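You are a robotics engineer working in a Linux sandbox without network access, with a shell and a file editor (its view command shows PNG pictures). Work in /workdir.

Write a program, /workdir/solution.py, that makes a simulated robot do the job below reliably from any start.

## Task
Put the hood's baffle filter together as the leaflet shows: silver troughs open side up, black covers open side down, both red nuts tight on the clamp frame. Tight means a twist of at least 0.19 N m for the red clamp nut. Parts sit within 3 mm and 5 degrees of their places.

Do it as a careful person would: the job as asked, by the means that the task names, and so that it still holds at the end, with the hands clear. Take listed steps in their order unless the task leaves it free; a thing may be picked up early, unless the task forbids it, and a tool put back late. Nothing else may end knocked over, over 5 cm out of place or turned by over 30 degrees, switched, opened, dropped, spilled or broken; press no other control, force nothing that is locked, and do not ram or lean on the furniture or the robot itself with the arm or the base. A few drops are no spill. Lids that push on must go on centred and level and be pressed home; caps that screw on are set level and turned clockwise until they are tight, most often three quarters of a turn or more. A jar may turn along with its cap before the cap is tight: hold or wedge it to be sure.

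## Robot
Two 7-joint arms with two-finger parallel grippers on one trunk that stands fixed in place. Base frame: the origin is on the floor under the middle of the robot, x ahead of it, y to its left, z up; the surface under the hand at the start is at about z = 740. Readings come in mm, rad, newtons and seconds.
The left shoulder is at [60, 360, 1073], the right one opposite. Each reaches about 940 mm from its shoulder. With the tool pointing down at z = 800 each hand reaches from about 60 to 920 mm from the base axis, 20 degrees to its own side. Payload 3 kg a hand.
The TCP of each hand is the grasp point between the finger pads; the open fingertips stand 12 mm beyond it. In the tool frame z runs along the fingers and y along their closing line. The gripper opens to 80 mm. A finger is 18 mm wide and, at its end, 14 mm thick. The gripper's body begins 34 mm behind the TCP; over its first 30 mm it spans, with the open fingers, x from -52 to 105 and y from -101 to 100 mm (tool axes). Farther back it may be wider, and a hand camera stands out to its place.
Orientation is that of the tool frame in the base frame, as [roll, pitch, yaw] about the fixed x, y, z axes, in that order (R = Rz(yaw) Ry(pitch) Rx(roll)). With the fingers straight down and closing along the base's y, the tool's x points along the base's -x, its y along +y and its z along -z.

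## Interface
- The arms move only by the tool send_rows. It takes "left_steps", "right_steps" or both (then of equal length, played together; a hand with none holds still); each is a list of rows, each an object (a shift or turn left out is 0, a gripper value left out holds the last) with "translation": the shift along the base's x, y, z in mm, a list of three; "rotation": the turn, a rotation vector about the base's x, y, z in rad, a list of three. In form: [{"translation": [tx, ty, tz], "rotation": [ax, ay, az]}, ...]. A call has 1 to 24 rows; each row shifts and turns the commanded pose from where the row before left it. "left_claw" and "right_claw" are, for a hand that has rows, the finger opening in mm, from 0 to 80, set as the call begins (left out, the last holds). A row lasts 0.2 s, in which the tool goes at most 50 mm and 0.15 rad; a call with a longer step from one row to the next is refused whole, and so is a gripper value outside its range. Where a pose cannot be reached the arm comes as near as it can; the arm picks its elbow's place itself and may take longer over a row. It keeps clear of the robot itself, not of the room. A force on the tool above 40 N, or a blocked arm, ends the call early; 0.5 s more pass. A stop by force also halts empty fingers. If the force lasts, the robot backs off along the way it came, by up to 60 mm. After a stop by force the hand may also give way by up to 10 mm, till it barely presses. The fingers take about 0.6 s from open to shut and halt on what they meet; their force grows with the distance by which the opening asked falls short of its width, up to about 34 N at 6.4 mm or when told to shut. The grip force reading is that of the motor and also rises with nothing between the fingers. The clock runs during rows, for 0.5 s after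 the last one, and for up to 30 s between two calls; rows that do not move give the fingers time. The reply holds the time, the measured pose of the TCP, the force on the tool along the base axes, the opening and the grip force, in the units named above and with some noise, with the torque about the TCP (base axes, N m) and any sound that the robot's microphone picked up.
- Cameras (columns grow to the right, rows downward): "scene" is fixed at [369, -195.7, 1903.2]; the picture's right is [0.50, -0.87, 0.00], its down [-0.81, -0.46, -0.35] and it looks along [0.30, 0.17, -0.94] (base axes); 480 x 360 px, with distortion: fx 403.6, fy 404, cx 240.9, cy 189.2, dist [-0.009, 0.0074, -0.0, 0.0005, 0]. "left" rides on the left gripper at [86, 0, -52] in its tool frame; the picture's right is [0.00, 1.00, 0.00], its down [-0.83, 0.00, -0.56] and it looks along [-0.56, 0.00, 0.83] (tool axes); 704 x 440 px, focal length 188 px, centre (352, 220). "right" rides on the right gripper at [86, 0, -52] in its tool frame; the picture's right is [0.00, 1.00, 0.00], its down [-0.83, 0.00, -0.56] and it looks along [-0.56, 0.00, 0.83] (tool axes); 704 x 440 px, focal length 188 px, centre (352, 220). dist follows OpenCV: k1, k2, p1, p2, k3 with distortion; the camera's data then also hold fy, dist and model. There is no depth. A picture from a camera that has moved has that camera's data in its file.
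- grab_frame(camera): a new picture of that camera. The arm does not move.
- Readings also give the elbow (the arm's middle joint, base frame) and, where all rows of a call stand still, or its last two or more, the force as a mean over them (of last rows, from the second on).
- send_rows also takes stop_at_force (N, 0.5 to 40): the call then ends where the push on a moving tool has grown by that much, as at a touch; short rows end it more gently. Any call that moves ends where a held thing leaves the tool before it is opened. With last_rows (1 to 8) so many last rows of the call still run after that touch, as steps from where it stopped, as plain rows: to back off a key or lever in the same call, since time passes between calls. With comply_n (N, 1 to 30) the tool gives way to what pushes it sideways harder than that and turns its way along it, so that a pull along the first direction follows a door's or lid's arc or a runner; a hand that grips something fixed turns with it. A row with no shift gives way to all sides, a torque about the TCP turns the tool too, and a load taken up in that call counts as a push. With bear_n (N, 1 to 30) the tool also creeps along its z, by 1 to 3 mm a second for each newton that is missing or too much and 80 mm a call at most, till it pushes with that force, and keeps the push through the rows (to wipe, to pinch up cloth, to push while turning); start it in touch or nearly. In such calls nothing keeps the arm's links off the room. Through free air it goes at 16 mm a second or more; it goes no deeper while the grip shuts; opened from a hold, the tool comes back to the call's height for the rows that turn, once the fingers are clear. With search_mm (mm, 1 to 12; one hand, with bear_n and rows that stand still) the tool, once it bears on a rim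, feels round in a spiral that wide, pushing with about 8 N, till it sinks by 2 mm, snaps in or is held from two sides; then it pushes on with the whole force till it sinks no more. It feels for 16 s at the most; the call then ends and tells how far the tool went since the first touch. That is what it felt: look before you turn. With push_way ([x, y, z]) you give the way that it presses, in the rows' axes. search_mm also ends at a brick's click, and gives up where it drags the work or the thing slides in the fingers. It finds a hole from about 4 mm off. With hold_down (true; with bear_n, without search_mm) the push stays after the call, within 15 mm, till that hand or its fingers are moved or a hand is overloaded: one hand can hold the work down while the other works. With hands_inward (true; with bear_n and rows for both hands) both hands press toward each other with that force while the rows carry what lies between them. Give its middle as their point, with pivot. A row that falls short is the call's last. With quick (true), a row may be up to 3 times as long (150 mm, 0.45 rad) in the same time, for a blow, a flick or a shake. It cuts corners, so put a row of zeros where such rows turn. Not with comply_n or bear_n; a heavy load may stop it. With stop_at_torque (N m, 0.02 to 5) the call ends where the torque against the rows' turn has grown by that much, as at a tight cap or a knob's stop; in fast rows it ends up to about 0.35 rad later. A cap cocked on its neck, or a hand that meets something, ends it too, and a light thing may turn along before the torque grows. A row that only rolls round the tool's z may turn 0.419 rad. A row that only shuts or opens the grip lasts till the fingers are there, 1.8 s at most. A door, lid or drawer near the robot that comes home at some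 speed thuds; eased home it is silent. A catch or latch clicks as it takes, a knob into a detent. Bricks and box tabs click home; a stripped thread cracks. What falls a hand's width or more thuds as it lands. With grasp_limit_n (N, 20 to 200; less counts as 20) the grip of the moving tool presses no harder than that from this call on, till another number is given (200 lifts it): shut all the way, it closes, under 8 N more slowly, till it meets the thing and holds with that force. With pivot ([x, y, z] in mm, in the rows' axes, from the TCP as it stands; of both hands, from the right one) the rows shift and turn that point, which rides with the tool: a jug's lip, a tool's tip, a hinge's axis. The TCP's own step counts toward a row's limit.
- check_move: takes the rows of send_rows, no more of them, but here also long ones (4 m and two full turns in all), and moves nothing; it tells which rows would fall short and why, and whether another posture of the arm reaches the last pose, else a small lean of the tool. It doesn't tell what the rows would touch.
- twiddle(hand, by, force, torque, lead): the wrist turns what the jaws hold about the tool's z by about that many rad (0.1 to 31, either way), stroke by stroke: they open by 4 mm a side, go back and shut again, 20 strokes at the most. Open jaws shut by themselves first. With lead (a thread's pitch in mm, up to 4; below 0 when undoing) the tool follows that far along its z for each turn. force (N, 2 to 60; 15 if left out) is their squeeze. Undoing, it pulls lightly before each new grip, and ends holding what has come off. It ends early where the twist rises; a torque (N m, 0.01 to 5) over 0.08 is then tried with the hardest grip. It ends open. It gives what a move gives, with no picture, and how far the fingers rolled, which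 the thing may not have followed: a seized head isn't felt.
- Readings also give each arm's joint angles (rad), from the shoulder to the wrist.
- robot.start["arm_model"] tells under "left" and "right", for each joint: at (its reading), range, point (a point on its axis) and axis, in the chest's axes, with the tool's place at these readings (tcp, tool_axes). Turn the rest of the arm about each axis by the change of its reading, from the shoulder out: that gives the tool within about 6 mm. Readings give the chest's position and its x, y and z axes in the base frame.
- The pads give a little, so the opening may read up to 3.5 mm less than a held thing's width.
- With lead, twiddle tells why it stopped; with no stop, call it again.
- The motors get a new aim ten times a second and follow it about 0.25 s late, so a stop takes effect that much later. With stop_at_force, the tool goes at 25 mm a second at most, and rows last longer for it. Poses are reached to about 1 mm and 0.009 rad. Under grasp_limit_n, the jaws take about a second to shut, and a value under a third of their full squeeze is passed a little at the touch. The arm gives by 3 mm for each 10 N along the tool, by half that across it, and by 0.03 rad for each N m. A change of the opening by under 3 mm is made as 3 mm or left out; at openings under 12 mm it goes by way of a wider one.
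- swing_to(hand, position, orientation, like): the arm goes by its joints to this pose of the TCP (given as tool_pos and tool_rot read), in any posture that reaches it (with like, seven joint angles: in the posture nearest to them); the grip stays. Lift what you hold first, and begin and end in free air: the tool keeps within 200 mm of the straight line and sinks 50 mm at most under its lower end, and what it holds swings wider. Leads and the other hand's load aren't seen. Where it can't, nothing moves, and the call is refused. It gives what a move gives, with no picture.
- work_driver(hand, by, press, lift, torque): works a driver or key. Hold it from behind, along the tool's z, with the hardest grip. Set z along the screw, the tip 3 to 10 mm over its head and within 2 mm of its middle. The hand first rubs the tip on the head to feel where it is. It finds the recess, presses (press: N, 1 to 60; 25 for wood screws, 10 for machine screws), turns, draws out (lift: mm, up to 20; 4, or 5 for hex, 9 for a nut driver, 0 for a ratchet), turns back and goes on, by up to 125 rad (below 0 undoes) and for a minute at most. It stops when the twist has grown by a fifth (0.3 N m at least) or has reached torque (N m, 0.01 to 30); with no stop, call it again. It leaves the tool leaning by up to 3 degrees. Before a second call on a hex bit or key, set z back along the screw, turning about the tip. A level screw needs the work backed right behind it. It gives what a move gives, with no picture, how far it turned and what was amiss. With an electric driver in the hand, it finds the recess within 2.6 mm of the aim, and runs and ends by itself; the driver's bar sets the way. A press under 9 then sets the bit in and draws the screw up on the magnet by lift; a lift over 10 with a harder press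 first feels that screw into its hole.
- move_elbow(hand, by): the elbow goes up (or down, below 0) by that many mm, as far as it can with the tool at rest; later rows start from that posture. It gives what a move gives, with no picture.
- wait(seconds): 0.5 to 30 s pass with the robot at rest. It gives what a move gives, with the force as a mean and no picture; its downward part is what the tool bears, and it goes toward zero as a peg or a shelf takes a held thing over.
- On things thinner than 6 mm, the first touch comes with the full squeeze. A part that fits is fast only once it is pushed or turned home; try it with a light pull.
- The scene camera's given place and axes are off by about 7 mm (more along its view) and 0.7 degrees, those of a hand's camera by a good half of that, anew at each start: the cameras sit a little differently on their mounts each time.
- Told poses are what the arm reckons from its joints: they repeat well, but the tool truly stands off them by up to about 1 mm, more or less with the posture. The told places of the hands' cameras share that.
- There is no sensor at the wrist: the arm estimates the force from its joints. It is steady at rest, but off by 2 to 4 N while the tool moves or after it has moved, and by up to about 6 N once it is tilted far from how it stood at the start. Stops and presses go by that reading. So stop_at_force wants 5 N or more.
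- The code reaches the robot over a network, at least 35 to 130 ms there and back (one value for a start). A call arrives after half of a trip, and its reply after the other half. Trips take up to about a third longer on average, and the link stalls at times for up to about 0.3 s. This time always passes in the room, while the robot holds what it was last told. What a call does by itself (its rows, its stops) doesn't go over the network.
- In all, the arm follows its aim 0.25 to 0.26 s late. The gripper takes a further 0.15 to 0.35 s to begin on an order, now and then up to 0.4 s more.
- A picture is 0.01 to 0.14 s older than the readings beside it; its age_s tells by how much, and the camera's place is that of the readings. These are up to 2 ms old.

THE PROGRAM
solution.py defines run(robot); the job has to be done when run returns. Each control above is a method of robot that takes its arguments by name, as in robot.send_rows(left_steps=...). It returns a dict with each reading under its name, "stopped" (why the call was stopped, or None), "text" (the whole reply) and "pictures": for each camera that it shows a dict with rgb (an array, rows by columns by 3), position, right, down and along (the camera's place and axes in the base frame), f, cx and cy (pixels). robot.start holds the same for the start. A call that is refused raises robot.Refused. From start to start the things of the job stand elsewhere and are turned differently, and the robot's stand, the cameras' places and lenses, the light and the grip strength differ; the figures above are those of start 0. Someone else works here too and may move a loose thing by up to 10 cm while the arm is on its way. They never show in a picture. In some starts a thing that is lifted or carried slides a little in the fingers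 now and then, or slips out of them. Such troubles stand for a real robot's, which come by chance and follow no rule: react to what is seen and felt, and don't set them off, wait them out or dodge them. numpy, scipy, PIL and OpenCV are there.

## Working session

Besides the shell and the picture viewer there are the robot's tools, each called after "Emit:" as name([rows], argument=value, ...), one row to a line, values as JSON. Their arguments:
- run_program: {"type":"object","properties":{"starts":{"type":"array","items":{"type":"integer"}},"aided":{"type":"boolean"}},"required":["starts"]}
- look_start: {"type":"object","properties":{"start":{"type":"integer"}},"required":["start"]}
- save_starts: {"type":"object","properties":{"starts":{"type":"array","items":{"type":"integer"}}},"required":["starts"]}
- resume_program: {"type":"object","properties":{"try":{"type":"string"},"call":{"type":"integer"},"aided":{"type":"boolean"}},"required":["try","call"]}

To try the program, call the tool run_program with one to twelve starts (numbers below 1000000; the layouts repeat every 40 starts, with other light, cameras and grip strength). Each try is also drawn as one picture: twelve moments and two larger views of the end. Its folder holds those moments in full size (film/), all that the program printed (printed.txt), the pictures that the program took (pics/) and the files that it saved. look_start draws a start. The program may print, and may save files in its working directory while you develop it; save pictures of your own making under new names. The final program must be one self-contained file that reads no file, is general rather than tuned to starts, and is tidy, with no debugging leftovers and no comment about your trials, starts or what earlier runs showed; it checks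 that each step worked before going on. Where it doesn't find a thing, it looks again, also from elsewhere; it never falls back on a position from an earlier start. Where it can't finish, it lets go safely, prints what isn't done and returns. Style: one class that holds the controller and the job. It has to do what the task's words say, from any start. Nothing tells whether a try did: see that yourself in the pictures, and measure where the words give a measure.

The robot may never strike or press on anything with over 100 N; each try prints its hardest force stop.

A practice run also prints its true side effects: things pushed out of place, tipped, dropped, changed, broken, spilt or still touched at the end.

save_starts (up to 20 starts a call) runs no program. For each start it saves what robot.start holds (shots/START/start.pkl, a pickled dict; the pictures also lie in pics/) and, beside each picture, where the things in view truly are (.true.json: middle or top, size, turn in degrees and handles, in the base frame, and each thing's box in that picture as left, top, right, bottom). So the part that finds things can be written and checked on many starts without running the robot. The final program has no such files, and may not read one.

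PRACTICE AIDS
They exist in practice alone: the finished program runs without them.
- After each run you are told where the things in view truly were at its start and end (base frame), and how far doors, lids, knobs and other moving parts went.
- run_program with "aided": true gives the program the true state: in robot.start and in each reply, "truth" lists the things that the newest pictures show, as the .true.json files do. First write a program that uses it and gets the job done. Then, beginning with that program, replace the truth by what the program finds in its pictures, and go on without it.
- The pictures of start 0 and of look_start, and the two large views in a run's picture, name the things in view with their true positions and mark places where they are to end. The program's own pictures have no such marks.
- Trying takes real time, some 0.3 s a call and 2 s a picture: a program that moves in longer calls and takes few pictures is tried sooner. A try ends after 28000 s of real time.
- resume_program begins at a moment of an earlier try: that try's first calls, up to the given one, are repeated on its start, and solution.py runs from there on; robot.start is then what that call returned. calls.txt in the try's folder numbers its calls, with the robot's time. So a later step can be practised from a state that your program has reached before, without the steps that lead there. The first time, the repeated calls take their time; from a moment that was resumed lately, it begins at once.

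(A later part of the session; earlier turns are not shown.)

```bash
cd /workdir; sed -n 830,1130p core.py
```

```text
        self.state.update(reply)
        return reply['stopped']

    def tool(self, hand):
        return pose(*self.state[hand + '_tool_pos'], *self.state[hand + '_tool_rot'][::-1])

    def opening(self, hand):
        return self.state[hand + '_opening']

    def holding(self):
        hold = HOLDS[self.held.part.kind]
        return self.opening(self.held.hand) > 0.5 * hold.width

    def follow(self, paths, claw=None, **options):
        """Sends the hands through lists of poses, a row each. Returns why they were stopped, or None."""
        for first in range(0, max(map(len, paths.values())), 24):
            arguments = dict(options)
            for hand, path in paths.items():
                arguments[hand + '_steps'] = rows = []
                for T in path[first:first + 24]:
                    turn = Rotation.from_matrix(T[:3, :3] @ self.aim[hand][:3, :3].T).as_rotvec()
                    rows.append({'translation': (T - self.aim[hand])[:3, 3].tolist(), 'rotation': turn.tolist()})
                    self.aim[hand] = T
                if claw is not None:
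                    arguments[hand + '_claw'] = claw
            stopped = self.call('send_rows', **arguments)
            if 'out of reach' in self.state['text']:
                stopped = stopped or 'out of reach'
            if self.held and not self.held.lost:
                self.held.part.T = self.tool(self.held.hand) @ self.held.T
                self.held.lost = not self.holding()
            if stopped or 'bear_n' in options:
                self.aim.update({hand: self.tool(hand) for hand in paths})
            if stopped:
                return stopped
        return None

    def course(self, hand, start, goal):
        """Start and change of the six numbers of a move, the wrist turning the way that it has room for."""
        a, b = unpack(start @ DOWN), unpack(goal @ DOWN)
        change = b - a
        swing = np.diff([np.arctan2(p[1] - SHOULDER[hand][1], p[0] - SHOULDER[hand][0]) for p in (a, b)])[0]
        change[3] = wrap(change[3])
        roll = self.wrist_roll(hand, start)
        roll += 2 * np.pi * np.round((self.state[hand + '_joint angles'][6] - roll) / (2 * np.pi)) * (start is self.aim[hand])
        if abs(change[3]) > 0.3:
            change[3] = swing + SIDE[hand] * (self.wrist_roll(hand, goal) - roll)
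        return a, change

    def glide(self, goals, step=45, claw=None, **options):
        """Moves the hands straight to their goals, easing into them."""
        courses = {hand: self.course(hand, self.aim[hand], goal) for hand, goal in goals.items()}
        rows = max(max(np.linalg.norm(d[:3]) / step, abs(d[3:]).sum() / min(0.14, step / 250)) for _, d in courses.values())
        ease = max(0.0, 1 - 0.12 / max(rows, 1e-6))
        shares = [*np.linspace(0, ease, int(rows) + 2)[1:], 1, 1]
        paths = {hand: [pose(*(a + share * d)) @ DOWN for share in shares] for hand, (a, d) in courses.items()}
        return self.follow(paths, claw, **options)

    def travel(self, hand, goal, claw=None):
        """Goes to the goal over the parts, turning where the hand and its load keep clear of walls and leaflet."""
        if not self.held:
            self.rise(hand)
            self.unwind(hand)
        points = GRIPPER
        if self.held:
            points = np.vstack([points, carry(self.held.T, wire(SHAPES[self.held.part.kind].hull, 25))])
        start, routes = self.aim[hand], []
        for share, inward in itertools.product((0.5, 0, 1), (0, 50, 100, 160, 240)):
            via = start[:3, 3] * (1 - share) + goal[:3, 3] * share
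            way = np.array([560, 60 * SIDE[hand], via[2]]) - via
            via = via + way * min(1, inward / (np.linalg.norm(way) + 1))
            routes.append([pose(*via - T[:3, 3]) @ T for T in (start, goal)] + [goal])

        def room(T):
            return min(self.room(carry(T, points)), STRETCHED + 4 - np.linalg.norm(self.wrist(hand, T)))

        def tightest(route):
            legs = [self.course(hand, A, B) for A, B in zip([start, *route], route)]
            elbow = [self.mat.left - 200 - max(a[1], a[1] + d[1]) for a, d in legs if abs(d[3]) > 0.6]
            return min(elbow + [room(pose(*(a + share * d)) @ DOWN) for a, d in legs for share in np.linspace(0, 1, 13)])

        enough = min(12, room(start), room(goal)) - 2
        for T in max([[goal], *routes], key=lambda route: min(tightest(route), enough)):
            if self.glide({hand: T}, step=25 if self.held else 45, claw=claw):
                return
            if T is not goal:
                self.unwind(hand)

    def rise(self, hand):
        """Lifts the empty hand straight up to where it clears all parts."""
        if self.aim[hand][2, 3] < LOOK_HEIGHT - 25:
            self.glide({hand: raised(self.aim[hand], LOOK_HEIGHT - self.aim[hand][2, 3])}, step=15)

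    def unwind(self, hand):
        """Brings the elbow back over the line from shoulder to hand, where it keeps off the wall."""
        joints, T = self.state[hand + '_joint angles'], self.tool(hand)
        if abs(joints[2]) > 0.25 and T[2, 2] < -0.99 and not self.held:
            x, y, z = self.wrist(hand, T)
            stretch = min(np.linalg.norm([x, y, z]), 715)
            shoulder = np.arctan2(np.hypot(x, y), z) - np.arccos((stretch ** 2 - 47620) / (653.2 * stretch)) - 0.255
            elbow = np.arccos((stretch ** 2 - 260960) / 256580) + 0.467
            like = [-SIDE[hand] * np.arctan2(y, x), shoulder, 0, elbow, 0, np.pi - shoulder - elbow, self.wrist_roll(hand, T)]
            try:
                self.call('swing_to', hand=hand, position=self.state[hand + '_tool_pos'],
                          orientation=self.state[hand + '_tool_rot'], like=[float(angle) for angle in like])
            except self.robot.Refused:
                return
            self.aim[hand] = self.tool(hand)

    def use(self, hand):
        """Makes this the working hand, or none, with the other one parked high."""
        if self.active not in (None, hand):
            self.travel(self.active, PARK[self.active])
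        self.active = hand

    def settle(self, hand, goal, tolerance):
        """Corrects the pose by the readings. False if it stays far off.

        The arm ignores tiny steps, so each correction goes up and back.
        """
        marks = np.array([[90.0, 0, 10], [-90.0, 0, 10]])
        for attempt in range(7):
            error = carry(goal, marks) - carry(self.tool(hand), marks)
            if abs(error[:, :2]).max() < tolerance and abs(error[:, 2]).max() < tolerance + 0.6:
                break
            change = unpack(inv(self.tool(hand)) @ goal)
            far = abs(error).max() > 3
            T = self.aim[hand] @ pose(*change * (1 if far else 0.8 if attempt == 0 else 0.5))
            if far:
                self.glide({hand: T}, step=15)
            else:
                self.follow({hand: [raised(T, 6) @ pose(yaw=-0.04), T, T]})
        return abs(carry(goal, marks) - carry(self.tool(hand), marks)).max() < 2.5

    def lower(self, hand, goal, step=5):
        """Goes down gently to the goal's height. Returns why it was stopped, or None."""
        drop = goal[2, 3] - self.tool(hand)[2, 3]
        n = int(abs(drop) / step) + 1
        return self.follow({hand: [raised(self.aim[hand], drop * min(k + 1, n) / n) for k in range(n + 1)]}, stop_at_force=7)

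    def bear(self, hand, force, rows=1, shift=(0, 0), **options):
        """Presses down with this force while the hand shifts by so much a row."""
        path = [pose(*np.multiply(shift, k + 1)) @ self.aim[hand] for k in range(rows)]
        return self.follow({hand: path}, bear_n=force, push_way=[0, 0, -1], **options)

    def grip(self, hand, opening):
        self.follow({hand: [self.aim[hand]]}, claw=opening)

    def roll_room(self, hand, way):
        """How far the hand can still turn clockwise (way 1) or back (way -1), with its sign."""
        joint = self.state[hand + '_joint angles'][6]
        return way * 1.13 * max(0.0, 1.65 - joint if way * SIDE[hand] < 0 else joint + 2.9)

    def roll(self, hand, angle, step=0.41, **options):
        """Turns the hand clockwise about its own axis."""
        n = int(abs(angle) / step) + 1
        return self.follow({hand: [self.aim[hand] @ pose(yaw=angle * (k + 1) / n) for k in range(n)]}, **options)

    # ------------------------------------------------------------------ seeing

    def look(self, hand):
        self.call('grab_frame', camera=hand)
        return self.make_view(hand, self.state['pictures'][hand], self.tool(hand), self.opening(hand))

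    def make_view(self, hand, picture, tool, opening):
        """A picture made ready for measuring, with the hand's own fingers masked out."""
        told = pose(*picture['position'])
        told[:3, :3] = Rotation.from_matrix(np.array([picture['right'], picture['down'], picture['along']]).T).as_matrix()
        rgb = picture['rgb'].astype(np.float32)
        log = np.log(cv2.GaussianBlur(rgb, (0, 0), 0.8) + 8)
        root = cv2.GaussianBlur(np.sqrt(rgb / 255), (0, 0), 0.6)
        grey = root.mean(2, keepdims=True)
        view = SimpleNamespace(hand=hand, told=told, tool=tool, f=picture['f'], centre=np.array([picture['cx'], picture['cy']]),
                               tone=grey + 2.5 * cv2.GaussianBlur(root - grey, (0, 0), 0.7), light=log.mean(2),
                               green=log[..., 1] - (log[..., 0] + log[..., 2]) / 2, red=log[..., 0] - log[..., 1])
        own = np.zeros(rgb.shape[:2], np.uint8)
        for box in [*finger_boxes(opening), PALM]:
            pixels = self.project(view, carry(tool, corners(box)))[0]
            cv2.fillConvexPoly(own, cv2.convexHull(pixels.round().astype(np.int32)), 1)
        margin = (61, 29) if (self.mount[hand] == np.eye(4)).all() else (7, 7)
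        view.clear = 1 - cv2.dilate(own, np.ones(margin, np.uint8))
        view.gaps = self.edge_gaps(view.tone, view.clear > 0)
        return view

    def camera(self, view):
        return view.told @ self.mount[view.hand]

    def project(self, view, points, camera=None):
        """Pixels and depths of points."""
        camera = self.camera(view) if camera is None else camera
        local = (points - camera[:3, 3]) @ camera[:3, :3]
        depth = np.maximum(local[..., 2], 1e-3)
        return np.clip(local[..., :2] / depth[..., None] * view.f + view.centre, -9999, 9999), depth

    @staticmethod
    def read(image, pixels, how=cv2.INTER_LINEAR):
        """The image at the pixels (a 2-D array of them), and zero outside it."""
        return cv2.remap(image, pixels.astype(np.float32), None, how)

    def top_map(self, views):
        """The table from above: where it is not bare green mat, where it is red, and how light it is."""
        X, Y = np.meshgrid(MAP_X, MAP_Y, indexing='ij')
        grid = np.dstack([X, Y, np.full(X.shape, TABLE + 8)])
        middle = (abs(X - 620) < 280) & (abs(Y) < 430)
        total, sums = np.zeros(X.shape), np.zeros((3,) + X.shape)
        for view in views:
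            pixels = self.project(view, grid)[0]
            ray = grid - self.camera(view)[:3, 3]
            far = np.linalg.norm(ray, axis=2)
            seen = (self.read(view.clear, pixels, cv2.INTER_NEAREST) > 0) & (-ray[..., 2] > 0.35 * far)
            green, light = self.read(view.green, pixels), self.read(view.light, pixels)
            level = self.mat_green.setdefault(view.hand, np.percentile(green[seen & middle], 60))
            weight = seen * (ray[..., 2] / far) ** 4 * (300 / far) ** 2
            total += weight
            sums += weight * np.array([np.clip((level - green - 0.025) / 0.05, 0, 1),
                                       np.clip(self.read(view.red, pixels) / 0.3 - 0.7, 0, 1),
                                       light - np.median(light[seen & middle])])
        taken, red, light = (sums / (total + 1e-9)).astype(np.float32)
        return SimpleNamespace(seen=total > 0, taken=taken, red=red, light=light)

    @staticmethod
    def footprint(points, origin, size):
        """The cells under sets of corners, in a map of that size whose first cell lies at origin."""
        mask = np.zeros(size, np.uint8)
        for box in points:
            cells = (box[:, :2] - origin) / CELL
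            cv2.fillConvexPoly(mask, cv2.convexHull((cells[:, ::-1] * 16).round().astype(np.int32)), 1, shift=4)
        return mask

    def cells(self, T, half_x, half_y):
        """The map's cells in a rectangle about T."""
        points = carry(T, corners(np.array([[-half_x, -half_y, 0], [half_x, half_y, 0]])))
        return self.footprint([points], [MAP_X[0], MAP_Y[0]], (len(MAP_X), len(MAP_Y))) > 0

    def spot(self, image, allowed, boxes, yaws):
        """Score and pose at which the outline of the boxes (sets of corners) stands out best in the map."""
        half = int(np.linalg.norm(boxes[..., :2], axis=-1).max() / CELL) + 8
        best = (-1.0, None)
        for yaw in yaws:
            inner = self.footprint(carry(pose(yaw=yaw), boxes), -half * CELL, (2 * half + 1,) * 2)
            away = cv2.distanceTransform(1 - inner, cv2.DIST_L2, 3) * CELL
            outer = (away > 4) & (away < 17)
            score = cv2.filter2D(image, -1, (inner / inner.sum() - outer / outer.sum()).astype(np.float32)) * allowed
            i, j = np.unravel_index(score.argmax(), score.shape)
            if score[i, j] > best[0]:
                best = (score[i, j], pose(MAP_X[i], MAP_Y[j], TABLE, yaw))
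        return best

    def read_map(self, top):
        """Notes the mat's borders, the leaflet, the frame and the loose parts."""
        def solid(boxes, T=np.eye(4)):
            return np.array([carry(T, corners(box)) for box in boxes])

        bare = (top.taken < 0.5) & top.seen
        right, left = MAP_Y[longest_run(bare[(MAP_X > 330) & (MAP_X < 1000)].mean(0) > 0.25)]
        near, back = MAP_X[longest_run(bare[:, (MAP_Y > -450) & (MAP_Y < 500)].mean(1) > 0.25)]
        self.mat = SimpleNamespace(left=left, right=right, near=near, back=back)
        free = np.outer((MAP_X > near + 6) & (MAP_X < back - 6), (MAP_Y > right + 6) & (MAP_Y < left - 6))
        self.leaflet = self.spot(top.taken * free, free, solid(mirrored((-96, 96, -210, 210, 0, 1))), np.radians(np.arange(-15, 16)))[1]
        free &= ~self.cells(self.leaflet @ pose(100), 200, 218)
        half_turn = np.radians(np.arange(0, 180, 3))
        self.parts = [part for part in self.parts if part.seat is not None or not self.on_mat(part)]
        fallen = [self.cells(part.T, *SHAPES[part.kind].size[:2] + 4) for part in self.parts if part.seat is None]

        def note(kind, T):
            self.parts.append(SimpleNamespace(kind=kind, T=T, seat=None))

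        def wanted(kind):
            return sum(kind == seat[0] for seat in SEATS) - sum(kind == part.kind for part in self.parts)

        if wanted('clamp'):
            score, T = self.spot(top.taken * free, free, solid(SHAPES['clamp'].boxes), half_turn)
            if score > 0.5:
                note('clamp', T)
                free &= ~self.cells(T, 124, 104)
        inside = [solid(SHAPES[part.kind].boxes, inv(self.frame.T) @ part.T) for part in self.parts if part.seat is not None]
        yaws = heading(self.frame.T) + np.radians(np.arange(-60, 61, 3)) if inside else half_turn + np.pi / 2
        score, T = self.spot(top.taken * free, free, np.vstack([solid(SHAPES['frame'].boxes), *inside]), yaws)
        if score < 0.3:
            raise RuntimeError('cannot find the frame')
        self.frame = self.frame or SimpleNamespace(kind='frame', T=T, seat=None)
        self.move_frame(T)
        free &= ~np.any([self.cells(T, 126, 106), *fallen], axis=0)
        while wanted('nut'):
            score, T = self.spot(top.red * free, free, solid(SHAPES['nut'].boxes), [0])
            if score < 0.25:
                break
            note('nut', T)
            free &= ~self.cells(T, 22, 22)
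        for _ in range(wanted('trough') + wanted('cover')):
            score, T = self.spot(top.taken * free, free, solid(mirrored((-86, 86, -20, 20, 0, 1))), half_turn)
            if score < 0.5:
                break
            length = 220 * (top.taken * free)[self.cells(T, 110, 14)].mean()
            dark = -0.4 - np.median(top.light[self.cells(T, 70, 14)])
            note('cover' if (length - 164) / 20 + dark / 0.5 > 0 else 'trough', T)
            free &= ~self.cells(T, 95, 24)

    def find(self, view, part):
        """Measures a lying part anew. False if it is not near where it was."""
        if part is self.frame:
```

```bash
cd /workdir; sed -n 1130,1400p core.py; cat dev_tail.py
```

```text
        if part is self.frame:
            return self.find_frame([view], 16)
        others, level = self.others(part), self.on_mat(part)
        turn = {} if part.kind == 'nut' else {'yaw': 10}
        T = self.search([view], part.kind, part.T, others, 2, x=22, y=18, **turn) if level else part.T
        T = self.search([view], part.kind, T, others, 0.6, x=3, y=3, **{name: 3 for name in turn})
        T, share = self.refine([view], part.kind, T, others, (FLAT[:5] + [5 if turn else 0.01]) if level else FREE)
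        if share > 0.4:
            part.T = T
        return share > 0.4

    def find_frame(self, views, span):
        """Measures the frame anew, by the clamp once that lies on it. False if it is not near where it was."""
        body = next((part for part in self.parts if part.kind == 'clamp' and part.seat is not None), self.frame)
        others, T = self.others(body), body.T
        if span > 4:
            T = self.search(views, body.kind, T, others, 2, x=span, y=span, yaw=span / 2)
        T = self.search(views, body.kind, T, others, 0.7, x=2.2, y=2.2, z=1.5, yaw=1.5)
        T, share = self.refine(views, body.kind, T, others, [3, 3, 0.5, 0.2, 0.2, 3], 3)
        if share > 0.35:
            self.move_frame(level(T, body.T[2, 3]) @ inv(body.T) @ self.frame.T)
        return share > 0.35

    def find_held(self, view, first=False):
        """Measures how the part sits in the fingers. After the first look it can only slide and tip between them."""
        part = self.held.part
        others = [(kind, raised(T, 2)) for kind, T in self.others(part)]
        T = view.tool @ self.held.T
        if part.kind == 'nut':
            found = self.search([view], 'nut', pose(*T[:3, 3], heading(view.tool)), [], 0.7, x=6, z=6)
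            found, share = self.refine([view], 'nut', found, [], [2, 1, 2, 0.01, 0.01, 0.01])
            T[:3, 3] = found[:3, 3]
        else:
            starts = itertools.product((0, -1, 1), (0, -1.5, 1.5)) if first else [(0, 0)]
            sigma = [2, 1, 0.2, 1, 0.25, 1] if first else [1, 0.05, 0.1, 0.05, 0.2, 0.05]
            T, share = max((self.refine([view], part.kind, T @ pose(x, y), others, sigma, 3, 0.37) for y, x in starts), key=lambda fit: fit[1])
            slid = self.search([view], part.kind, T, others, 1.0, 0.05, x=12, z=7, pitch=16)
            if not np.allclose(slid, T):
                slid, better = self.refine([view], part.kind, slid, others, [2, sigma[1], 1, 0.05, 1, sigma[5]], 3, 0.37)
                T, share = (slid, better) if better > share + 0.12 else (T, share)
        if share > 0.35:
            self.held.T, part.T = inv(view.tool) @ T, T
        return share > 0.35

    def seat_near(self, part):
        """The open seat that the part lies in or just over, or None."""
        for (seat, (kind, place, _)), turn in itertools.product(enumerate(SEATS), HALVES):
            if (kind == part.kind != 'nut' and not self.seated(seat)
                    and self.gap(kind, part.T, self.frame.T @ place @ pose(yaw=turn), flat=True) < 9):
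                return seat
        return None

    def find_fallen(self, views, part):
        """Looks for the part in any pose near its last one, among the edges that nothing else accounts for."""
        kind, others = 'inside' if part.kind == 'trough' else part.kind, self.others(part)
        form, views, floor = SHAPES[kind], [self.unexplained(view, others) for view in views], self.heights(others)

        def doubt(poses, slack):
            points = carry(poses.astype(np.float32), form.points[::3].astype(np.float32))
            i, j = np.moveaxis(np.clip((points[..., :2] - [MAP_X[0], MAP_Y[0]]) / CELL + 0.5, 0, np.array(floor.shape) - 1).astype(int), -1, 0)
            sunk = (floor[i, j] - points[..., 2]).max(-1)
            return 0.03 * np.clip(sunk / slack - 1, 0, 8) + 0.1 * abs(poses[..., 2, 1])

        poses = self.landings(views, part, 100000)
        for slack, survivors in ((5, 400), (4, 400), (3, 200), (2.2, 100), (1.6, 60), (1.2, 30), (1, 12)):
            keep = self.dice.permutation(len(form.points))[:80]
            flat = poses.reshape(-1, 4, 4)
            scores = np.mean([self.match(view, flat, form.points[keep], form.ways[keep], slack) for view in views], axis=0)
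            scores = (scores - np.concatenate([doubt(some, slack) for some in np.array_split(flat, 20)])).reshape(poses.shape[:2])
            poses = poses[np.arange(len(poses)), scores.argmax(1)][np.argsort(-scores.max(1))[:survivors]]
            x, y, z, yaw, pitch, roll = self.dice.normal(size=(6, survivors, 12000 // survivors)) * slack * 0.6
            steps = pose(2 * x, y, z, yaw / form.size[0], pitch / form.size[0], roll / form.size[1])
            steps[:, 0] = np.eye(4)
            poses = poses[:, None] @ steps
        fits = [self.refine(views, part.kind, T, others, [3, 2, 1, 0.5, 2, 2], 3)[0] for T in poses[:, 0]]
        T = self.search(views, kind, level(fits[0], TABLE), others, 0.7, x=1.5, y=1.5, yaw=1)
        T = level(self.refine(views, part.kind, T, others, FLAT, 2)[0], TABLE)
        if self.clearance(carry(T, form.points), part) > -1.2:
            fits.append(T)
        scores = np.array([np.mean([self.shown(view, kind, T, T[None], others, 0.8) for view in views])
                           - doubt(T, 1.2) + 0.08 * (T[2, 3] == TABLE) for T in fits])
        if scores.max() > 0.3:
            part.T = fits[scores.argmax()]
        return scores.max() > 0.3

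    def heights(self, things):
        """A map of how high the solid parts of these things stand."""
        floor = np.full((len(MAP_X), len(MAP_Y)), TABLE, np.float32)
        for kind, T in things:
            for box in SHAPES[kind].boxes:
                points = carry(T, corners(box))
                floor = np.maximum(floor, points[1::2, 2].min() * self.footprint([points], [MAP_X[0], MAP_Y[0]], floor.shape))
        return cv2.erode(floor, np.ones((3, 3)))

    def landings(self, views, part, n):
        """Random poses in which the part may have come to rest; most are nearly level."""
        form, dice = SHAPES[part.kind], self.dice
        x, y, _, yaw = unpack(part.T)[:4]
        spread = dice.choice([0.3, 1], n)
        pitch, roll = dice.choice([0, 0.2, 0.2], n) * dice.normal(size=n), dice.choice([0, 0.3], n) * dice.normal(size=n)
        if part.kind == 'nut':
            x, y, z = dice.normal(self.reddest(views, part), 2, (n, 3)).T
            return (pose(x, y, z, dice.uniform(0, 2 * np.pi, n), 0, 2 * roll) @ pose(z=-10))[:, None]
        T = pose(dice.normal(x, 40 * spread), dice.normal(y, 40 * spread), 0, dice.normal(yaw, 0.4 * spread), pitch, roll)
        lowest = carry(T, corners(form.hull[0]))[..., 2].min(1)
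        return raised(T, TABLE - lowest + dice.choice([0, 32], n) * dice.random(n))[:, None]

    def reddest(self, views, nut):
        """The point near the nut's last place that looks red in all views, apart from the other nut."""
        steps = np.arange(-150, 151, 3.0)
        points = np.stack(np.meshgrid(steps + nut.T[0, 3], steps + nut.T[1, 3], TABLE + np.arange(4, 50, 3)), -1).reshape(len(steps), -1, 3)
        red = [self.read(cv2.GaussianBlur(np.clip(view.red / 0.3 - 0.7, 0, 1), (0, 0), 5), self.project(view, points)[0]) for view in views]
        score = np.sort(red, axis=0)[:-1].mean(0) * (carry(inv(self.leaflet), points)[..., 0] < -96)
        for kind, T in self.others(nut):
            score *= (kind != 'nut') | (np.linalg.norm(points - T[:3, 3], axis=-1) > 24)
        return points.reshape(-1, 3)[score.argmax()]

    def unexplained(self, view, known):
        """A copy of the view without the edges of the known things."""
        mask = np.zeros_like(view.clear)
        for kind, T in known:
            u, v = self.outline(view, kind, T, known).pixels.astype(int).T
            mask[v, u] = 1
        view = SimpleNamespace(**vars(view))
        view.gaps = self.edge_gaps(view.tone, view.clear > cv2.dilate(mask, np.ones((5, 5), np.uint8)))
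        return view

    def find_on_stud(self, view, nut):
        """Measures the place and height of a nut on its stud."""
        T = self.search([view], 'nut', nut.T, [], 0.7, x=4, y=4, z=4)
        T, share = self.refine([view], 'nut', T, [], [1, 1, 2, 0.01, 0.01, 0.01])
        if share > 0.4:
            nut.T = T
        return share > 0.4

    @staticmethod
    def edge_gaps(tone, where):
        """For eight directions of the normal, each pixel's distance to the nearest such edge."""
        gx, gy = (cv2.Sobel(tone, -1, *d) / 8 for d in ((1, 0), (0, 1)))
        xx, xy, yy = (cv2.GaussianBlur((a * b).sum(2), (0, 0), 1.2) for a, b in ((gx, gx), (gx, gy), (gy, gy)))
        normal = np.arctan2(2 * xy, xx - yy) / 2
        cos, sin = np.cos(normal), np.sin(normal)
        slope = np.linalg.norm(gx * cos[..., None] + gy * sin[..., None], axis=2) * 4000
        floor = max(60, 3 * np.median(slope))
        edges = cv2.Canny((slope * cos).astype(np.int16), (slope * sin).astype(np.int16), floor, 1.8 * floor, L2gradient=True)
        masks = [(edges > 0) & where & (abs(wrap(normal - k * np.pi / 8, np.pi)) < 0.33) for k in range(8)]
        return np.array([cv2.distanceTransform(1 - mask.astype(np.uint8), cv2.DIST_L2, 5) for mask in masks])

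    @staticmethod
    def blocked(boxes, T, points, eye):
        """Which points the boxes at pose T hide from the eye."""
        start, eye = carry(inv(T), points), carry(inv(T), np.atleast_2d(eye))
        ray = eye - start + 1e-9
        a = (boxes[:, 0] + 0.05 - start[:, None]) / ray[:, None]
        b = (boxes[:, 1] - 0.05 - start[:, None]) / ray[:, None]
        enter, leave = np.minimum(a, b).max(2), np.maximum(a, b).min(2)
        return ((enter < leave) & (leave > 1e-3) & (enter < 1)).any(1)

    def outline(self, view, kind, T, others):
        """The shape's edge points that the view shows, with their pixels, normals and pixels per mm."""
        form = SHAPES[kind]
        points = carry(T, form.points)
        pixels, depth = self.project(view, points)
        shown = np.flatnonzero(self.read(view.clear, pixels[None], cv2.INTER_NEAREST)[0])
        eye = self.camera(view)[:3, 3]
        for other, place in [(kind, T), *others]:
            shown = shown[~self.blocked(SHAPES[other].boxes, place, points[shown], eye)]
        if kind == 'cover':  # Its rounded bends show only against the background.
            bend = (form.points[shown, 2] > 12) & (form.ways[shown, 0] != 0)
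            shown = shown[~(bend & self.blocked(form.boxes, T, points[shown], 2 * points[shown] - eye))]
        way = self.project(view, points[shown] + form.ways[shown] @ T[:3, :3].T)[0] - pixels[shown]
        length = np.linalg.norm(way, axis=1) + 1e-9
        return SimpleNamespace(points=form.points[shown], ways=form.ways[shown], pixels=pixels[shown], scale=view.f / depth[shown],
                               normals=way[:, ::-1] * [-1, 1] / length[:, None], weight=np.minimum(3 * length, 3))

    def match(self, view, poses, points, ways, slack):
        """For each pose, the share of these edge points that lie within about slack mm of a like edge in the view."""
        local = (inv(self.camera(view)) @ poses)[:, :3].astype(np.float32)
        points, ways = np.c_[points, np.ones(len(points))].T.astype(np.float32), ways.T.astype(np.float32)
        scores, (_, rows, columns) = [], view.gaps.shape
        for T in np.array_split(local, len(local) // 500 + 1):
            (x, y, z), (dx, dy, dz) = np.moveaxis(T @ points, 1, 0), np.moveaxis(T[..., :3] @ ways, 1, 0)
            scale = view.f / np.maximum(z, 1)
            way = np.rint(np.arctan2(dx * z - x * dz, y * dz - dy * z) * (8 / np.pi)).astype(int) % 8
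            u = np.clip(x * scale + (view.centre[0] + 0.5), 0, columns - 1).astype(int)
            v = np.clip(y * scale + (view.centre[1] + 0.5), 0, rows - 1).astype(int)
            scores.append(np.exp(-0.5 * (view.gaps[way, v, u] / np.maximum(slack * scale, 1)) ** 2).mean(1))
        return np.concatenate(scores)

    def shown(self, view, kind, T, poses, others, slack):
        """The match of poses near T, on the part of the outline that can be seen at T."""
        line = self.outline(view, kind, T, others)
        if len(line.points) < 12:
            return np.zeros(len(poses))
        keep = self.dice.permutation(len(line.points))[:300]
        return self.match(view, poses, line.points[keep], line.ways[keep], slack)

    def search(self, views, kind, T, others, step, gain=0.0, **spans):
        """The best of a grid of poses about T, along its own axes, if it beats T by the gain.

        Turns count in mm at the shape's rim.
        """
        x, y, _ = SHAPES[kind].size
        levers = {'yaw': x, 'pitch': x, 'roll': y}
        axes = [np.arange(-int(span / step), int(span / step) + 1) * step / levers.get(name, 1) for name, span in spans.items()]
        poses = T @ pose(**dict(zip(spans, (axis.ravel() for axis in np.meshgrid(*axes)))))
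        scores = np.mean([self.shown(view, kind, T, poses, others, 0.7 * step) for view in views], axis=0)
        scores[len(scores) // 2] += gain
        return poses[scores.argmax()]

    def edge_offsets(self, view, line, reach):
        """How far along its normal each point of the outline has its edge, and whether it has one."""
        steps = np.arange(-reach - 1, reach + 1.01, 0.25)
        across = line.pixels[:, None] + steps[:, None] * line.normals[:, None]
        along = (line.normals[:, ::-1] * [-1, 1])[:, None]
        profile = sum(self.read(view.tone, across + k * along, cv2.INTER_CUBIC) for k in (-2, -1, 0, 1, 2)) / 5
        slope = np.linalg.norm(profile[:, 4:] - profile[:, :-4], axis=2)
        before, here, after, steps = slope[:, :-2], slope[:, 1:-1], slope[:, 2:], steps[3:-3]
        worth = ((here > before) & (here >= after) & (here > 0.022)) * np.sqrt(here) * np.exp(-2 * (steps / reach) ** 2)
        best = (np.arange(len(worth)), worth.argmax(1))
        fine = (before - after)[best] / np.minimum((before - 2 * here + after)[best], -1e-9) / 8
        return steps[best[1]] + np.clip(fine, -0.2, 0.2), worth[best] > 0

    def refine(self, views, kind, T, others, sigma, widest=5, lenience=0.25, calibrate=False):
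        """Fits the pose, and if asked the camera's mount, to the edges. Returns it with the share of edges met."""
        hand = views[0].hand
        prior = 1 / np.r_[sigma, [4, 4, 4, 1, 1, 1] if calibrate else []] ** 2
        start, mount, x, shares = T, self.mount[hand], np.zeros(12), []
        for reach in np.minimum(widest, (5, 4, 3, 2, 2, 1.5, 1.5)):
            H, g, shares = np.diag(prior), -prior * x[:len(prior)], []
            for view in views:
                line = self.outline(view, kind, T, others)
                if len(line.points) < 12:
                    return start, 0.0
                offset, found = self.edge_offsets(view, line, reach)
                moved = [self.project(view, carry(start @ nudge(d[:6]), line.points), view.told @ mount @ nudge(d[6:]))[0]
                         for d in x + 0.01 * np.eye(12)[:len(prior)]]
                J = ((np.array(moved) - line.pixels) * line.normals).sum(2).T / 0.01
                weight = 0.1 * found * line.weight / (1 + (4 * offset / reach) ** 2)
                H, g = H + J.T @ (J * weight[:, None]), g + J.T @ (weight * offset)
                met = found & (abs(offset) < np.maximum(0.7, 0.4 * line.scale))
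                whole = np.average(met, weights=line.weight)
                axis = abs(line.ways).argmax(1)
                shares += [whole] + [met[axis == k].mean() + lenience for k in (0, 1) if (axis == k).sum() > 15]
            x[:len(prior)] += np.linalg.solve(H, g)
            T = start @ nudge(x[:6])
            if calibrate:
                self.mount[hand] = mount @ nudge(x[6:])
        return T, min(shares)

    def fit_mount(self, views, frame):
        """Finds how the camera sits on its mount from views of the frame. Returns the frame and the share of edges met."""
        marks, seen = corners(SHAPES['frame'].hull[0]), []
        for view in views:
            T = self.search([view], 'frame', frame, [], 4, x=32, y=32, z=12, yaw=12)
            T = self.search([view], 'frame', T, [], 1.5, x=5, y=5, z=5, yaw=3)
            T = self.refine([view], 'frame', T, [], [5, 5, 5, 1.5, 1.5, 5])[0]
            seen.append(carry(inv(view.told) @ T, marks))

        def misfit(x):
            wanted = carry(frame @ pose(x[0], x[1], 0, x[2] / 100), marks)
            found = [carry(view.told @ nudge(x[3:]), points) for view, points in zip(views, seen)]
            return np.r_[(found - wanted).ravel(), x[3:] / [4, 4, 4, 1, 1, 1]]

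        x = least_squares(misfit, np.zeros(9)).x
        self.mount[views[0].hand] = nudge(x[3:])
        return self.refine(views, 'frame', frame @ pose(x[0], x[1], 0, x[2] / 100), [], FLAT, calibrate=True)


def run(robot):
    Job(robot).run()


# ======================= development wrapper =======================
import pickle, time, functools, traceback
KIND={'filter frame':'frame','silver trough':'trough','black cover':'cover','clamp frame':'clamp','red clamp nut':'nut'}
def txt(T):
    e=np.degrees(Rotation.from_matrix(T[:3,:3]).as_euler('xyz')); return '(%.1f %.1f %.1f|y%.1f p%.1f r%.1f)'%(*T[:3,3],e[2],e[1],e[0])
LIMIT=LIMIT_
class Dev(Job):
    def __init__(s,robot):
        s.f=open('log.txt','w'); s.depth=0; s.n=0; s.npic=0; s.meta=[]; s.ev=[]; s.maxel=0; s.quiet=0; s.drops=0
        Job.__init__(s,robot)
    def log(s,*a):
        if not s.quiet: print('  '*s.depth+' '.join(map(str,a)),file=s.f,flush=True)
    def call(s,control,**a):
        s.n+=1; s.state.pop('truth',None) if control=='grab_frame' else None
        try: st=Job.call(s,control,**a)
        except s.robot.Refused as e: s.log('#%d REFUSED'%s.n,control,e); raise
        S=s.state; s.maxel=max(s.maxel,S['left_elbow'][1])
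        notes=[l for l in S['text'].split('\n') if l and not l.startswith(('stops so far','left_','right_','chest','clock','right joints','left joints','truth'))]
        if control!='grab_frame':
            hs=[h for h in SIDE if h+'_steps' in a or a.get('hand')==h]
            opt={k:v for k,v in a.items() if not k.endswith('_steps') and k not in('position','orientation','like','hand','push_way')}
            for h in hs:
                s.log('#%d t%.0f %s %s%s %s'%(s.n,S['clock'],control[:5],h[0],len(a.get(h+'_steps',[])),txt(s.tool(h)@DOWN)),'e',(s.tool(h)-s.aim[h])[:3,3].round(1),'o',S[h+'_opening'],'F',S[h+'_contact_force'],'tz',S[h+'_wrist_torque'][2],'q3 %.2f q7 %.2f ey %d'%(S[h+'_joint angles'][2],S[h+'_joint angles'][6],S[h+'_elbow'][1]),opt or '')
            for l in notes: s.log('     >>',l[:260])
            for l in notes:
                for key in ('leant','out of reach','thud','other arm','limit at 40','leaves','left the'):
                    if key in l: s.ev.append('%s#%d'%(key.replace(' ','_'),s.n))
        return st
    def glide(s,goals,step=45,claw=None,**o):
        h=s.held
        if h and not h.lost and s.holding():
            if not hasattr(h,'drop'):
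                s.rng=getattr(s,'rng',None) or np.random.default_rng(int(s.state['clock']*1000)%99991)
                h.drop=s.rng.choice([1,1,1,1,2,3]) if s.rng.random()<DROP.get(h.part.kind,0) and s.drops<MAXDROP else -1
            if h.drop==0:
                s.drops+=1; s.ev.append('inject#%d'%s.n); s.log('INJECT')
                a,d=s.course(h.hand,s.aim[h.hand],goals[h.hand]); f=s.rng.uniform(.3,1)
                Job.glide(s,{h.hand:pose(*(a+f*d))@DOWN},step)
                h.part.T=s.tool(h.hand)@h.T; h.lost=True
                Job.follow(s,{h.hand:[s.aim[h.hand]]*2},HOLDS[h.part.kind].wide+8); Job.follow(s,{h.hand:[raised(s.aim[h.hand],20)]*3})
                Job.follow(s,{h.hand:[s.aim[h.hand]]},0); return 'slip'
            h.drop-=1
        return Job.glide(s,goals,step,claw,**o)
    def look(s,hand):
        v=Job.look(s,hand); p=s.state['pictures'][hand]; v.n=s.n
        cv2.imwrite('p%04d.png'%s.n,p['rgb'][...,::-1])
        s.meta.append(dict(n=s.n,hand=hand,pic={k:x for k,x in p.items() if k!='rgb'},tool=v.tool,opening=s.opening(hand),mount=s.mount[hand].copy(),truth=s.state.get('truth'),
            parts=[(q.kind,q.T.copy(),q.seat) for q in [s.frame,*s.parts] if q],held=s.held and (s.held.part.kind,s.held.T.copy())))
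        return v
    def true(s,kind,T):
        c=carry(T,np.array([[0,0,SHAPES[kind].size[2]/2]]))[0]
        L=[t for t in s.state.get('truth') or [] if KIND.get(t['name'])==kind]
        if not L: return ''
        t=min(L,key=lambda t:np.linalg.norm(c-t['centre']))
        return 'TRUE d%s yaw %.1f tilt %s'%((c-t['centre']).round(1),np.degrees(wrap(heading(T)-np.radians(t['yaw']+90*(kind in('trough','cover'))),np.pi)),t.get('tilt'))
    def refine(s,views,kind,T,others,sigma,*a,**k):
        R,share=Job.refine(s,views,kind,T,others,sigma,*a,**k)
        s.share=share; s.log('fit p%d'%views[-1].n,kind,txt(R),'share %.2f'%share,s.true(kind,R)); return R,share
    def find_fallen(s,views,part):
        s.quiet=1; ok=Job.find_fallen(s,views,part); s.quiet=0
        s.log('FALLEN p%d'%views[-1].n,part.kind,ok,txt(part.T),s.true(part.kind,part.T)); return ok
    def find_held(s,view,first=False):
        s.quiet=1; H=s.held.T; ok=Job.find_held(s,view,first); s.quiet=0; p=s.held.part
        s.log('fit p%d held'%view.n,p.kind,txt(p.T),'share %.2f'%s.share,'ch %.1f'%s.gap(p.kind,H,s.held.T),s.true(p.kind,p.T)); return ok
    def rise(s,hand):
        import sys
        f=sys._getframe(1)
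        if f.f_code.co_name=='press_home': s.log('TOUCH',f.f_locals['part'].kind,'%.1f'%f.f_locals['high'](),s.true(f.f_locals['part'].kind,f.f_locals['place']))
        return Job.rise(s,hand)
    def read_map(s,top):
        cv2.imwrite('map%04d.png'%s.n,(255*np.dstack([top.taken,np.clip(top.light/3+.5,0,1),top.red])[::-1,::-1]).astype(np.uint8))
        Job.read_map(s,top)
        s.log('mat',[int(v) for v in vars(s.mat).values()],'leaflet',txt(s.leaflet))
        for p in [s.frame,*s.parts]: s.log(' ',p.kind,p.seat,txt(p.T))
    def fill(s,seat):
        pickle.dump({k:getattr(s,k) for k in('aim','mount','mat_green','mat','leaflet','frame','held','active','parts','tried')},open('state%04d.pkl'%s.n,'wb'))
        if sum(e.startswith(('RECOVER','UNSEATED','leant','other_arm')) for e in s.ev)>=LIMIT: raise RuntimeError('dev limit')
        return Job.fill(s,seat)
def traced(name,mark=None):
    def f(s,*a,**k):
        d=[]
        for x in a:
            if hasattr(x,'grip'): d.append('%s %s grip%s at%s'%(x.hand,x.part.kind,txt(x.grip@DOWN),txt(x.part.T))+(' goal'+txt(x.goal) if hasattr(x,'goal') else '')+(' shift%s'%x.shift.round() if hasattr(x,'shift') else ''))
            elif isinstance(x,(int,str)): d.append(str(x))
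        s.log('>',name,*d); s.depth+=1
        if mark: s.ev.append(mark+'#%d'%s.n)
        try: r=getattr(Job,name)(s,*a,**k)
        finally: s.depth-=1
        if isinstance(r,(bool,np.bool_)) and not r and name!='tighten': s.log('<',name,'FAILED'); s.ev.append('no_'+name+'#%d'%s.n)
        if name=='locate' and a[1].seat is None: s.ev.append('UNSEATED#%d'%s.n); s.log('< UNSEATED')
        return r
    setattr(Dev,name,f)
for n_,m_ in dict(calibrate=0,survey=0,pick=0,approach=0,set_in=0,locate=0,press_home=0,start_nut=0,drive=0,tighten=0,set_down='down',recover='RECOVER',shift_frame='shift',drag='drag').items(): traced(n_,m_)
def run(robot):
    j=Dev(robot)
    if RESUME:
        for k,v in pickle.loads(RESUME).items(): setattr(j,k,v)
        j.calibrate=lambda:None
    try: j.run()
    except Exception: print(traceback.format_exc()[-500:])
    pickle.dump(j.meta,open('meta.pkl','wb')); j.f.close()
    print('t%d calls %d elbow %d'%(j.state['clock'],j.n,j.maxel),' '.join(j.ev)[:300])
```

```bash
cd /workdir; grep -l twiddle *.py runs/*/*.txt 2>/dev/null | head; cat tw.py; python tw.py '026*'; ls runs | tail -15; ls runs/026_start19 | head -30
```

```text
runs/007_start0/calls.txt
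runs/015_start0/calls.txt
import re,glob,sys
for f in sorted(glob.glob('runs/%s/log.txt'%sys.argv[1])):
    L=open(f).read().split('\n'); out=[]
    for i,l in enumerate(L):
        if 'the torque grew' in l:
            r=[x for x in L[i-1:i+4] if re.match(r'\s*#',x)][:3]
            t=[float(re.search(r'tz (\S+)',x).group(1)) for x in r]
            if len(r)==3 and '_claw' in r[2] and '_claw' not in r[1]: out.append('%s:%.2f/%.2f'%(r[0].split()[0],t[0]-t[2],t[1]-t[2]))
            else: out.append('-')
    print(f[5:-8],' '.join(out))
026_start0 #386:-0.16/0.26 - #464:0.13/0.22 #473:0.03/0.30
026_start10 #483:-0.15/0.10 #491:-0.02/0.08 #500:0.18/0.32 #591:0.16/0.04 #598:0.00/0.27
026_start15 #597:0.02/-0.02 #605:0.19/0.19 #613:-0.11/0.23 #690:-0.05/0.16 #698:0.19/0.10 #706:0.16/0.18 #713:0.03/0.19 #720:0.00/0.14 #727:0.13/0.20 #735:0.13/0.14 #742:0.22/0.07 #769:-0.18/0.15 #777:0.09/0.22 #784:-0.05/0.15 #793:0.15/0.29
026_start19 #364:0.09/0.02 #387:-0.20/0.06 #394:0.24/0.25
026_start2 #384:-0.08/0.29 #465:0.12/0.27
026_start22 #629:-0.09/0.33 #705:0.05/-0.02 #714:0.03/0.31
026_start23 #521:0.09/-0.01 #530:-0.04/0.36 #621:-0.03/0.31
026_start24 #501:-0.06/0.20 #508:0.14/0.13 #516:-0.12/0.25 #596:0.01/0.40
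026_start25 #381:-0.12/0.19 #390:-0.28/0.14 #398:0.05/0.20 #405:-0.02/0.31 #477:-0.04/-0.01 #485:-0.01/-0.03 #494:0.08/0.21 #503:0.11/0.16 #511:-0.31/0.06 #518:0.01/-0.02 #527:-0.11/0.25
026_start27 
026_start28 #350:-0.01/0.22 #357:0.02/0.15 #364:-0.20/0.16 #372:-0.12/0.45 #446:-0.11/0.46
026_start3 #402:-0.18/0.27 #467:0.07/0.33
025_start21
025_start4
025_start6
026_start0
026_start10
026_start15
026_start19
026_start2
026_start22
026_start23
026_start24
026_start25
026_start27
026_start28
026_start3
calls.txt
film
film.png
log.txt
map0011.png
map0038.png
map0611.png
map0637.png
map0664.png
map0690.png
meta.pkl
p0002.png
p0003.png
p0006.png
p0007.png
p0009.png
p0010.png
p0013.png
p0015.png
p0017.png
p0020.png
p0023.png
p0025.png
p0030.png
p0031.png
p0033.png
p0034.png
p0036.png
p0037.png
p0040.png
```

```bash
cd /workdir; grep -n twiddle runs/007_start0/calls.txt runs/015_start0/calls.txt | cut -c1-400; ls runs/007_start0 runs/015_start0 | head -40; cat runs/015_start0/printed.txt | cut -c1-300 | tail -60
```

```text
runs/007_start0/calls.txt:68:68 139.8 s twiddle
runs/007_start0/calls.txt:70:70 201.7 s twiddle
runs/007_start0/calls.txt:72:72 263.1 s twiddle
runs/007_start0/calls.txt:74:74 325.1 s twiddle
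runs/015_start0/calls.txt:81:81 129.0 s twiddle
runs/015_start0/calls.txt:82:82 160.6 s twiddle
runs/007_start0:
c2.pkl
c3.pkl
c4.pkl
c5.pkl
calls.txt
film
film.png
k2.pkl
k3.pkl
k4.pkl
k5.pkl
n2.pkl
n3.pkl
n4.pkl
n50.pkl
n51.pkl
n52.pkl
n53.pkl
n6.pkl
pics
printed.txt
solution.py
t0.pkl
t1.pkl
t2.pkl
t3.pkl
t4.pkl
t5.pkl

runs/015_start0:
calls.txt
film
film.png
pics
printed.txt
solution.py
x.pkl
s [675.0, -71.1, 784.6] yaw 33.4 F [1.9, -1.9, 1.5] T [-0.03, 0.0, 0.03] 24.6 114.1 [('rame', [686.0, 38.0, 760.0], 84.0, 0), (' nut', [673.0, -72.0, 776.0], 137.0, 0)]
   > fingers rolled: 1.536
   > strokes: 3
   > stopped: the twist at the wrist rose to the torque asked for
tw [672.7, -72.1, 784.4] yaw -17.7 F [0.2, 1.4, 0.3] T [-0.14, 0.14, 0.1] 38.8 129.0 [('rame', [685.0, 38.0, 760.0], 83.0, 0), (' nut', [673.0, -72.0, 776.0], 29.0, 0)]
the twist at the wrist rose to the torque asked for ['stopped', 'text', 'clock', 'chest position', 'chest axes', 'fingers rolled', 'strokes', 'truth', 'pictures']
   > fingers rolled: 5.864
   > strokes: 4
   > stopped: the twist at the wrist rose to the torque asked for
tw [669.1, -71.8, 784.6] yaw -113.8 F [0.1, 0.6, -0.1] T [0.03, 0.15, 0.03] 38.8 160.6 [('rame', [687.0, 40.0, 760.0], 81.0, 0), (' nut', [670.0, -70.0, 776.0], 23.0, 0)]
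the twist at the wrist rose to the torque asked for ['stopped', 'text', 'clock', 'chest position', 'chest axes', 'fingers rolled', 'strokes', 'truth', 'pictures']
```

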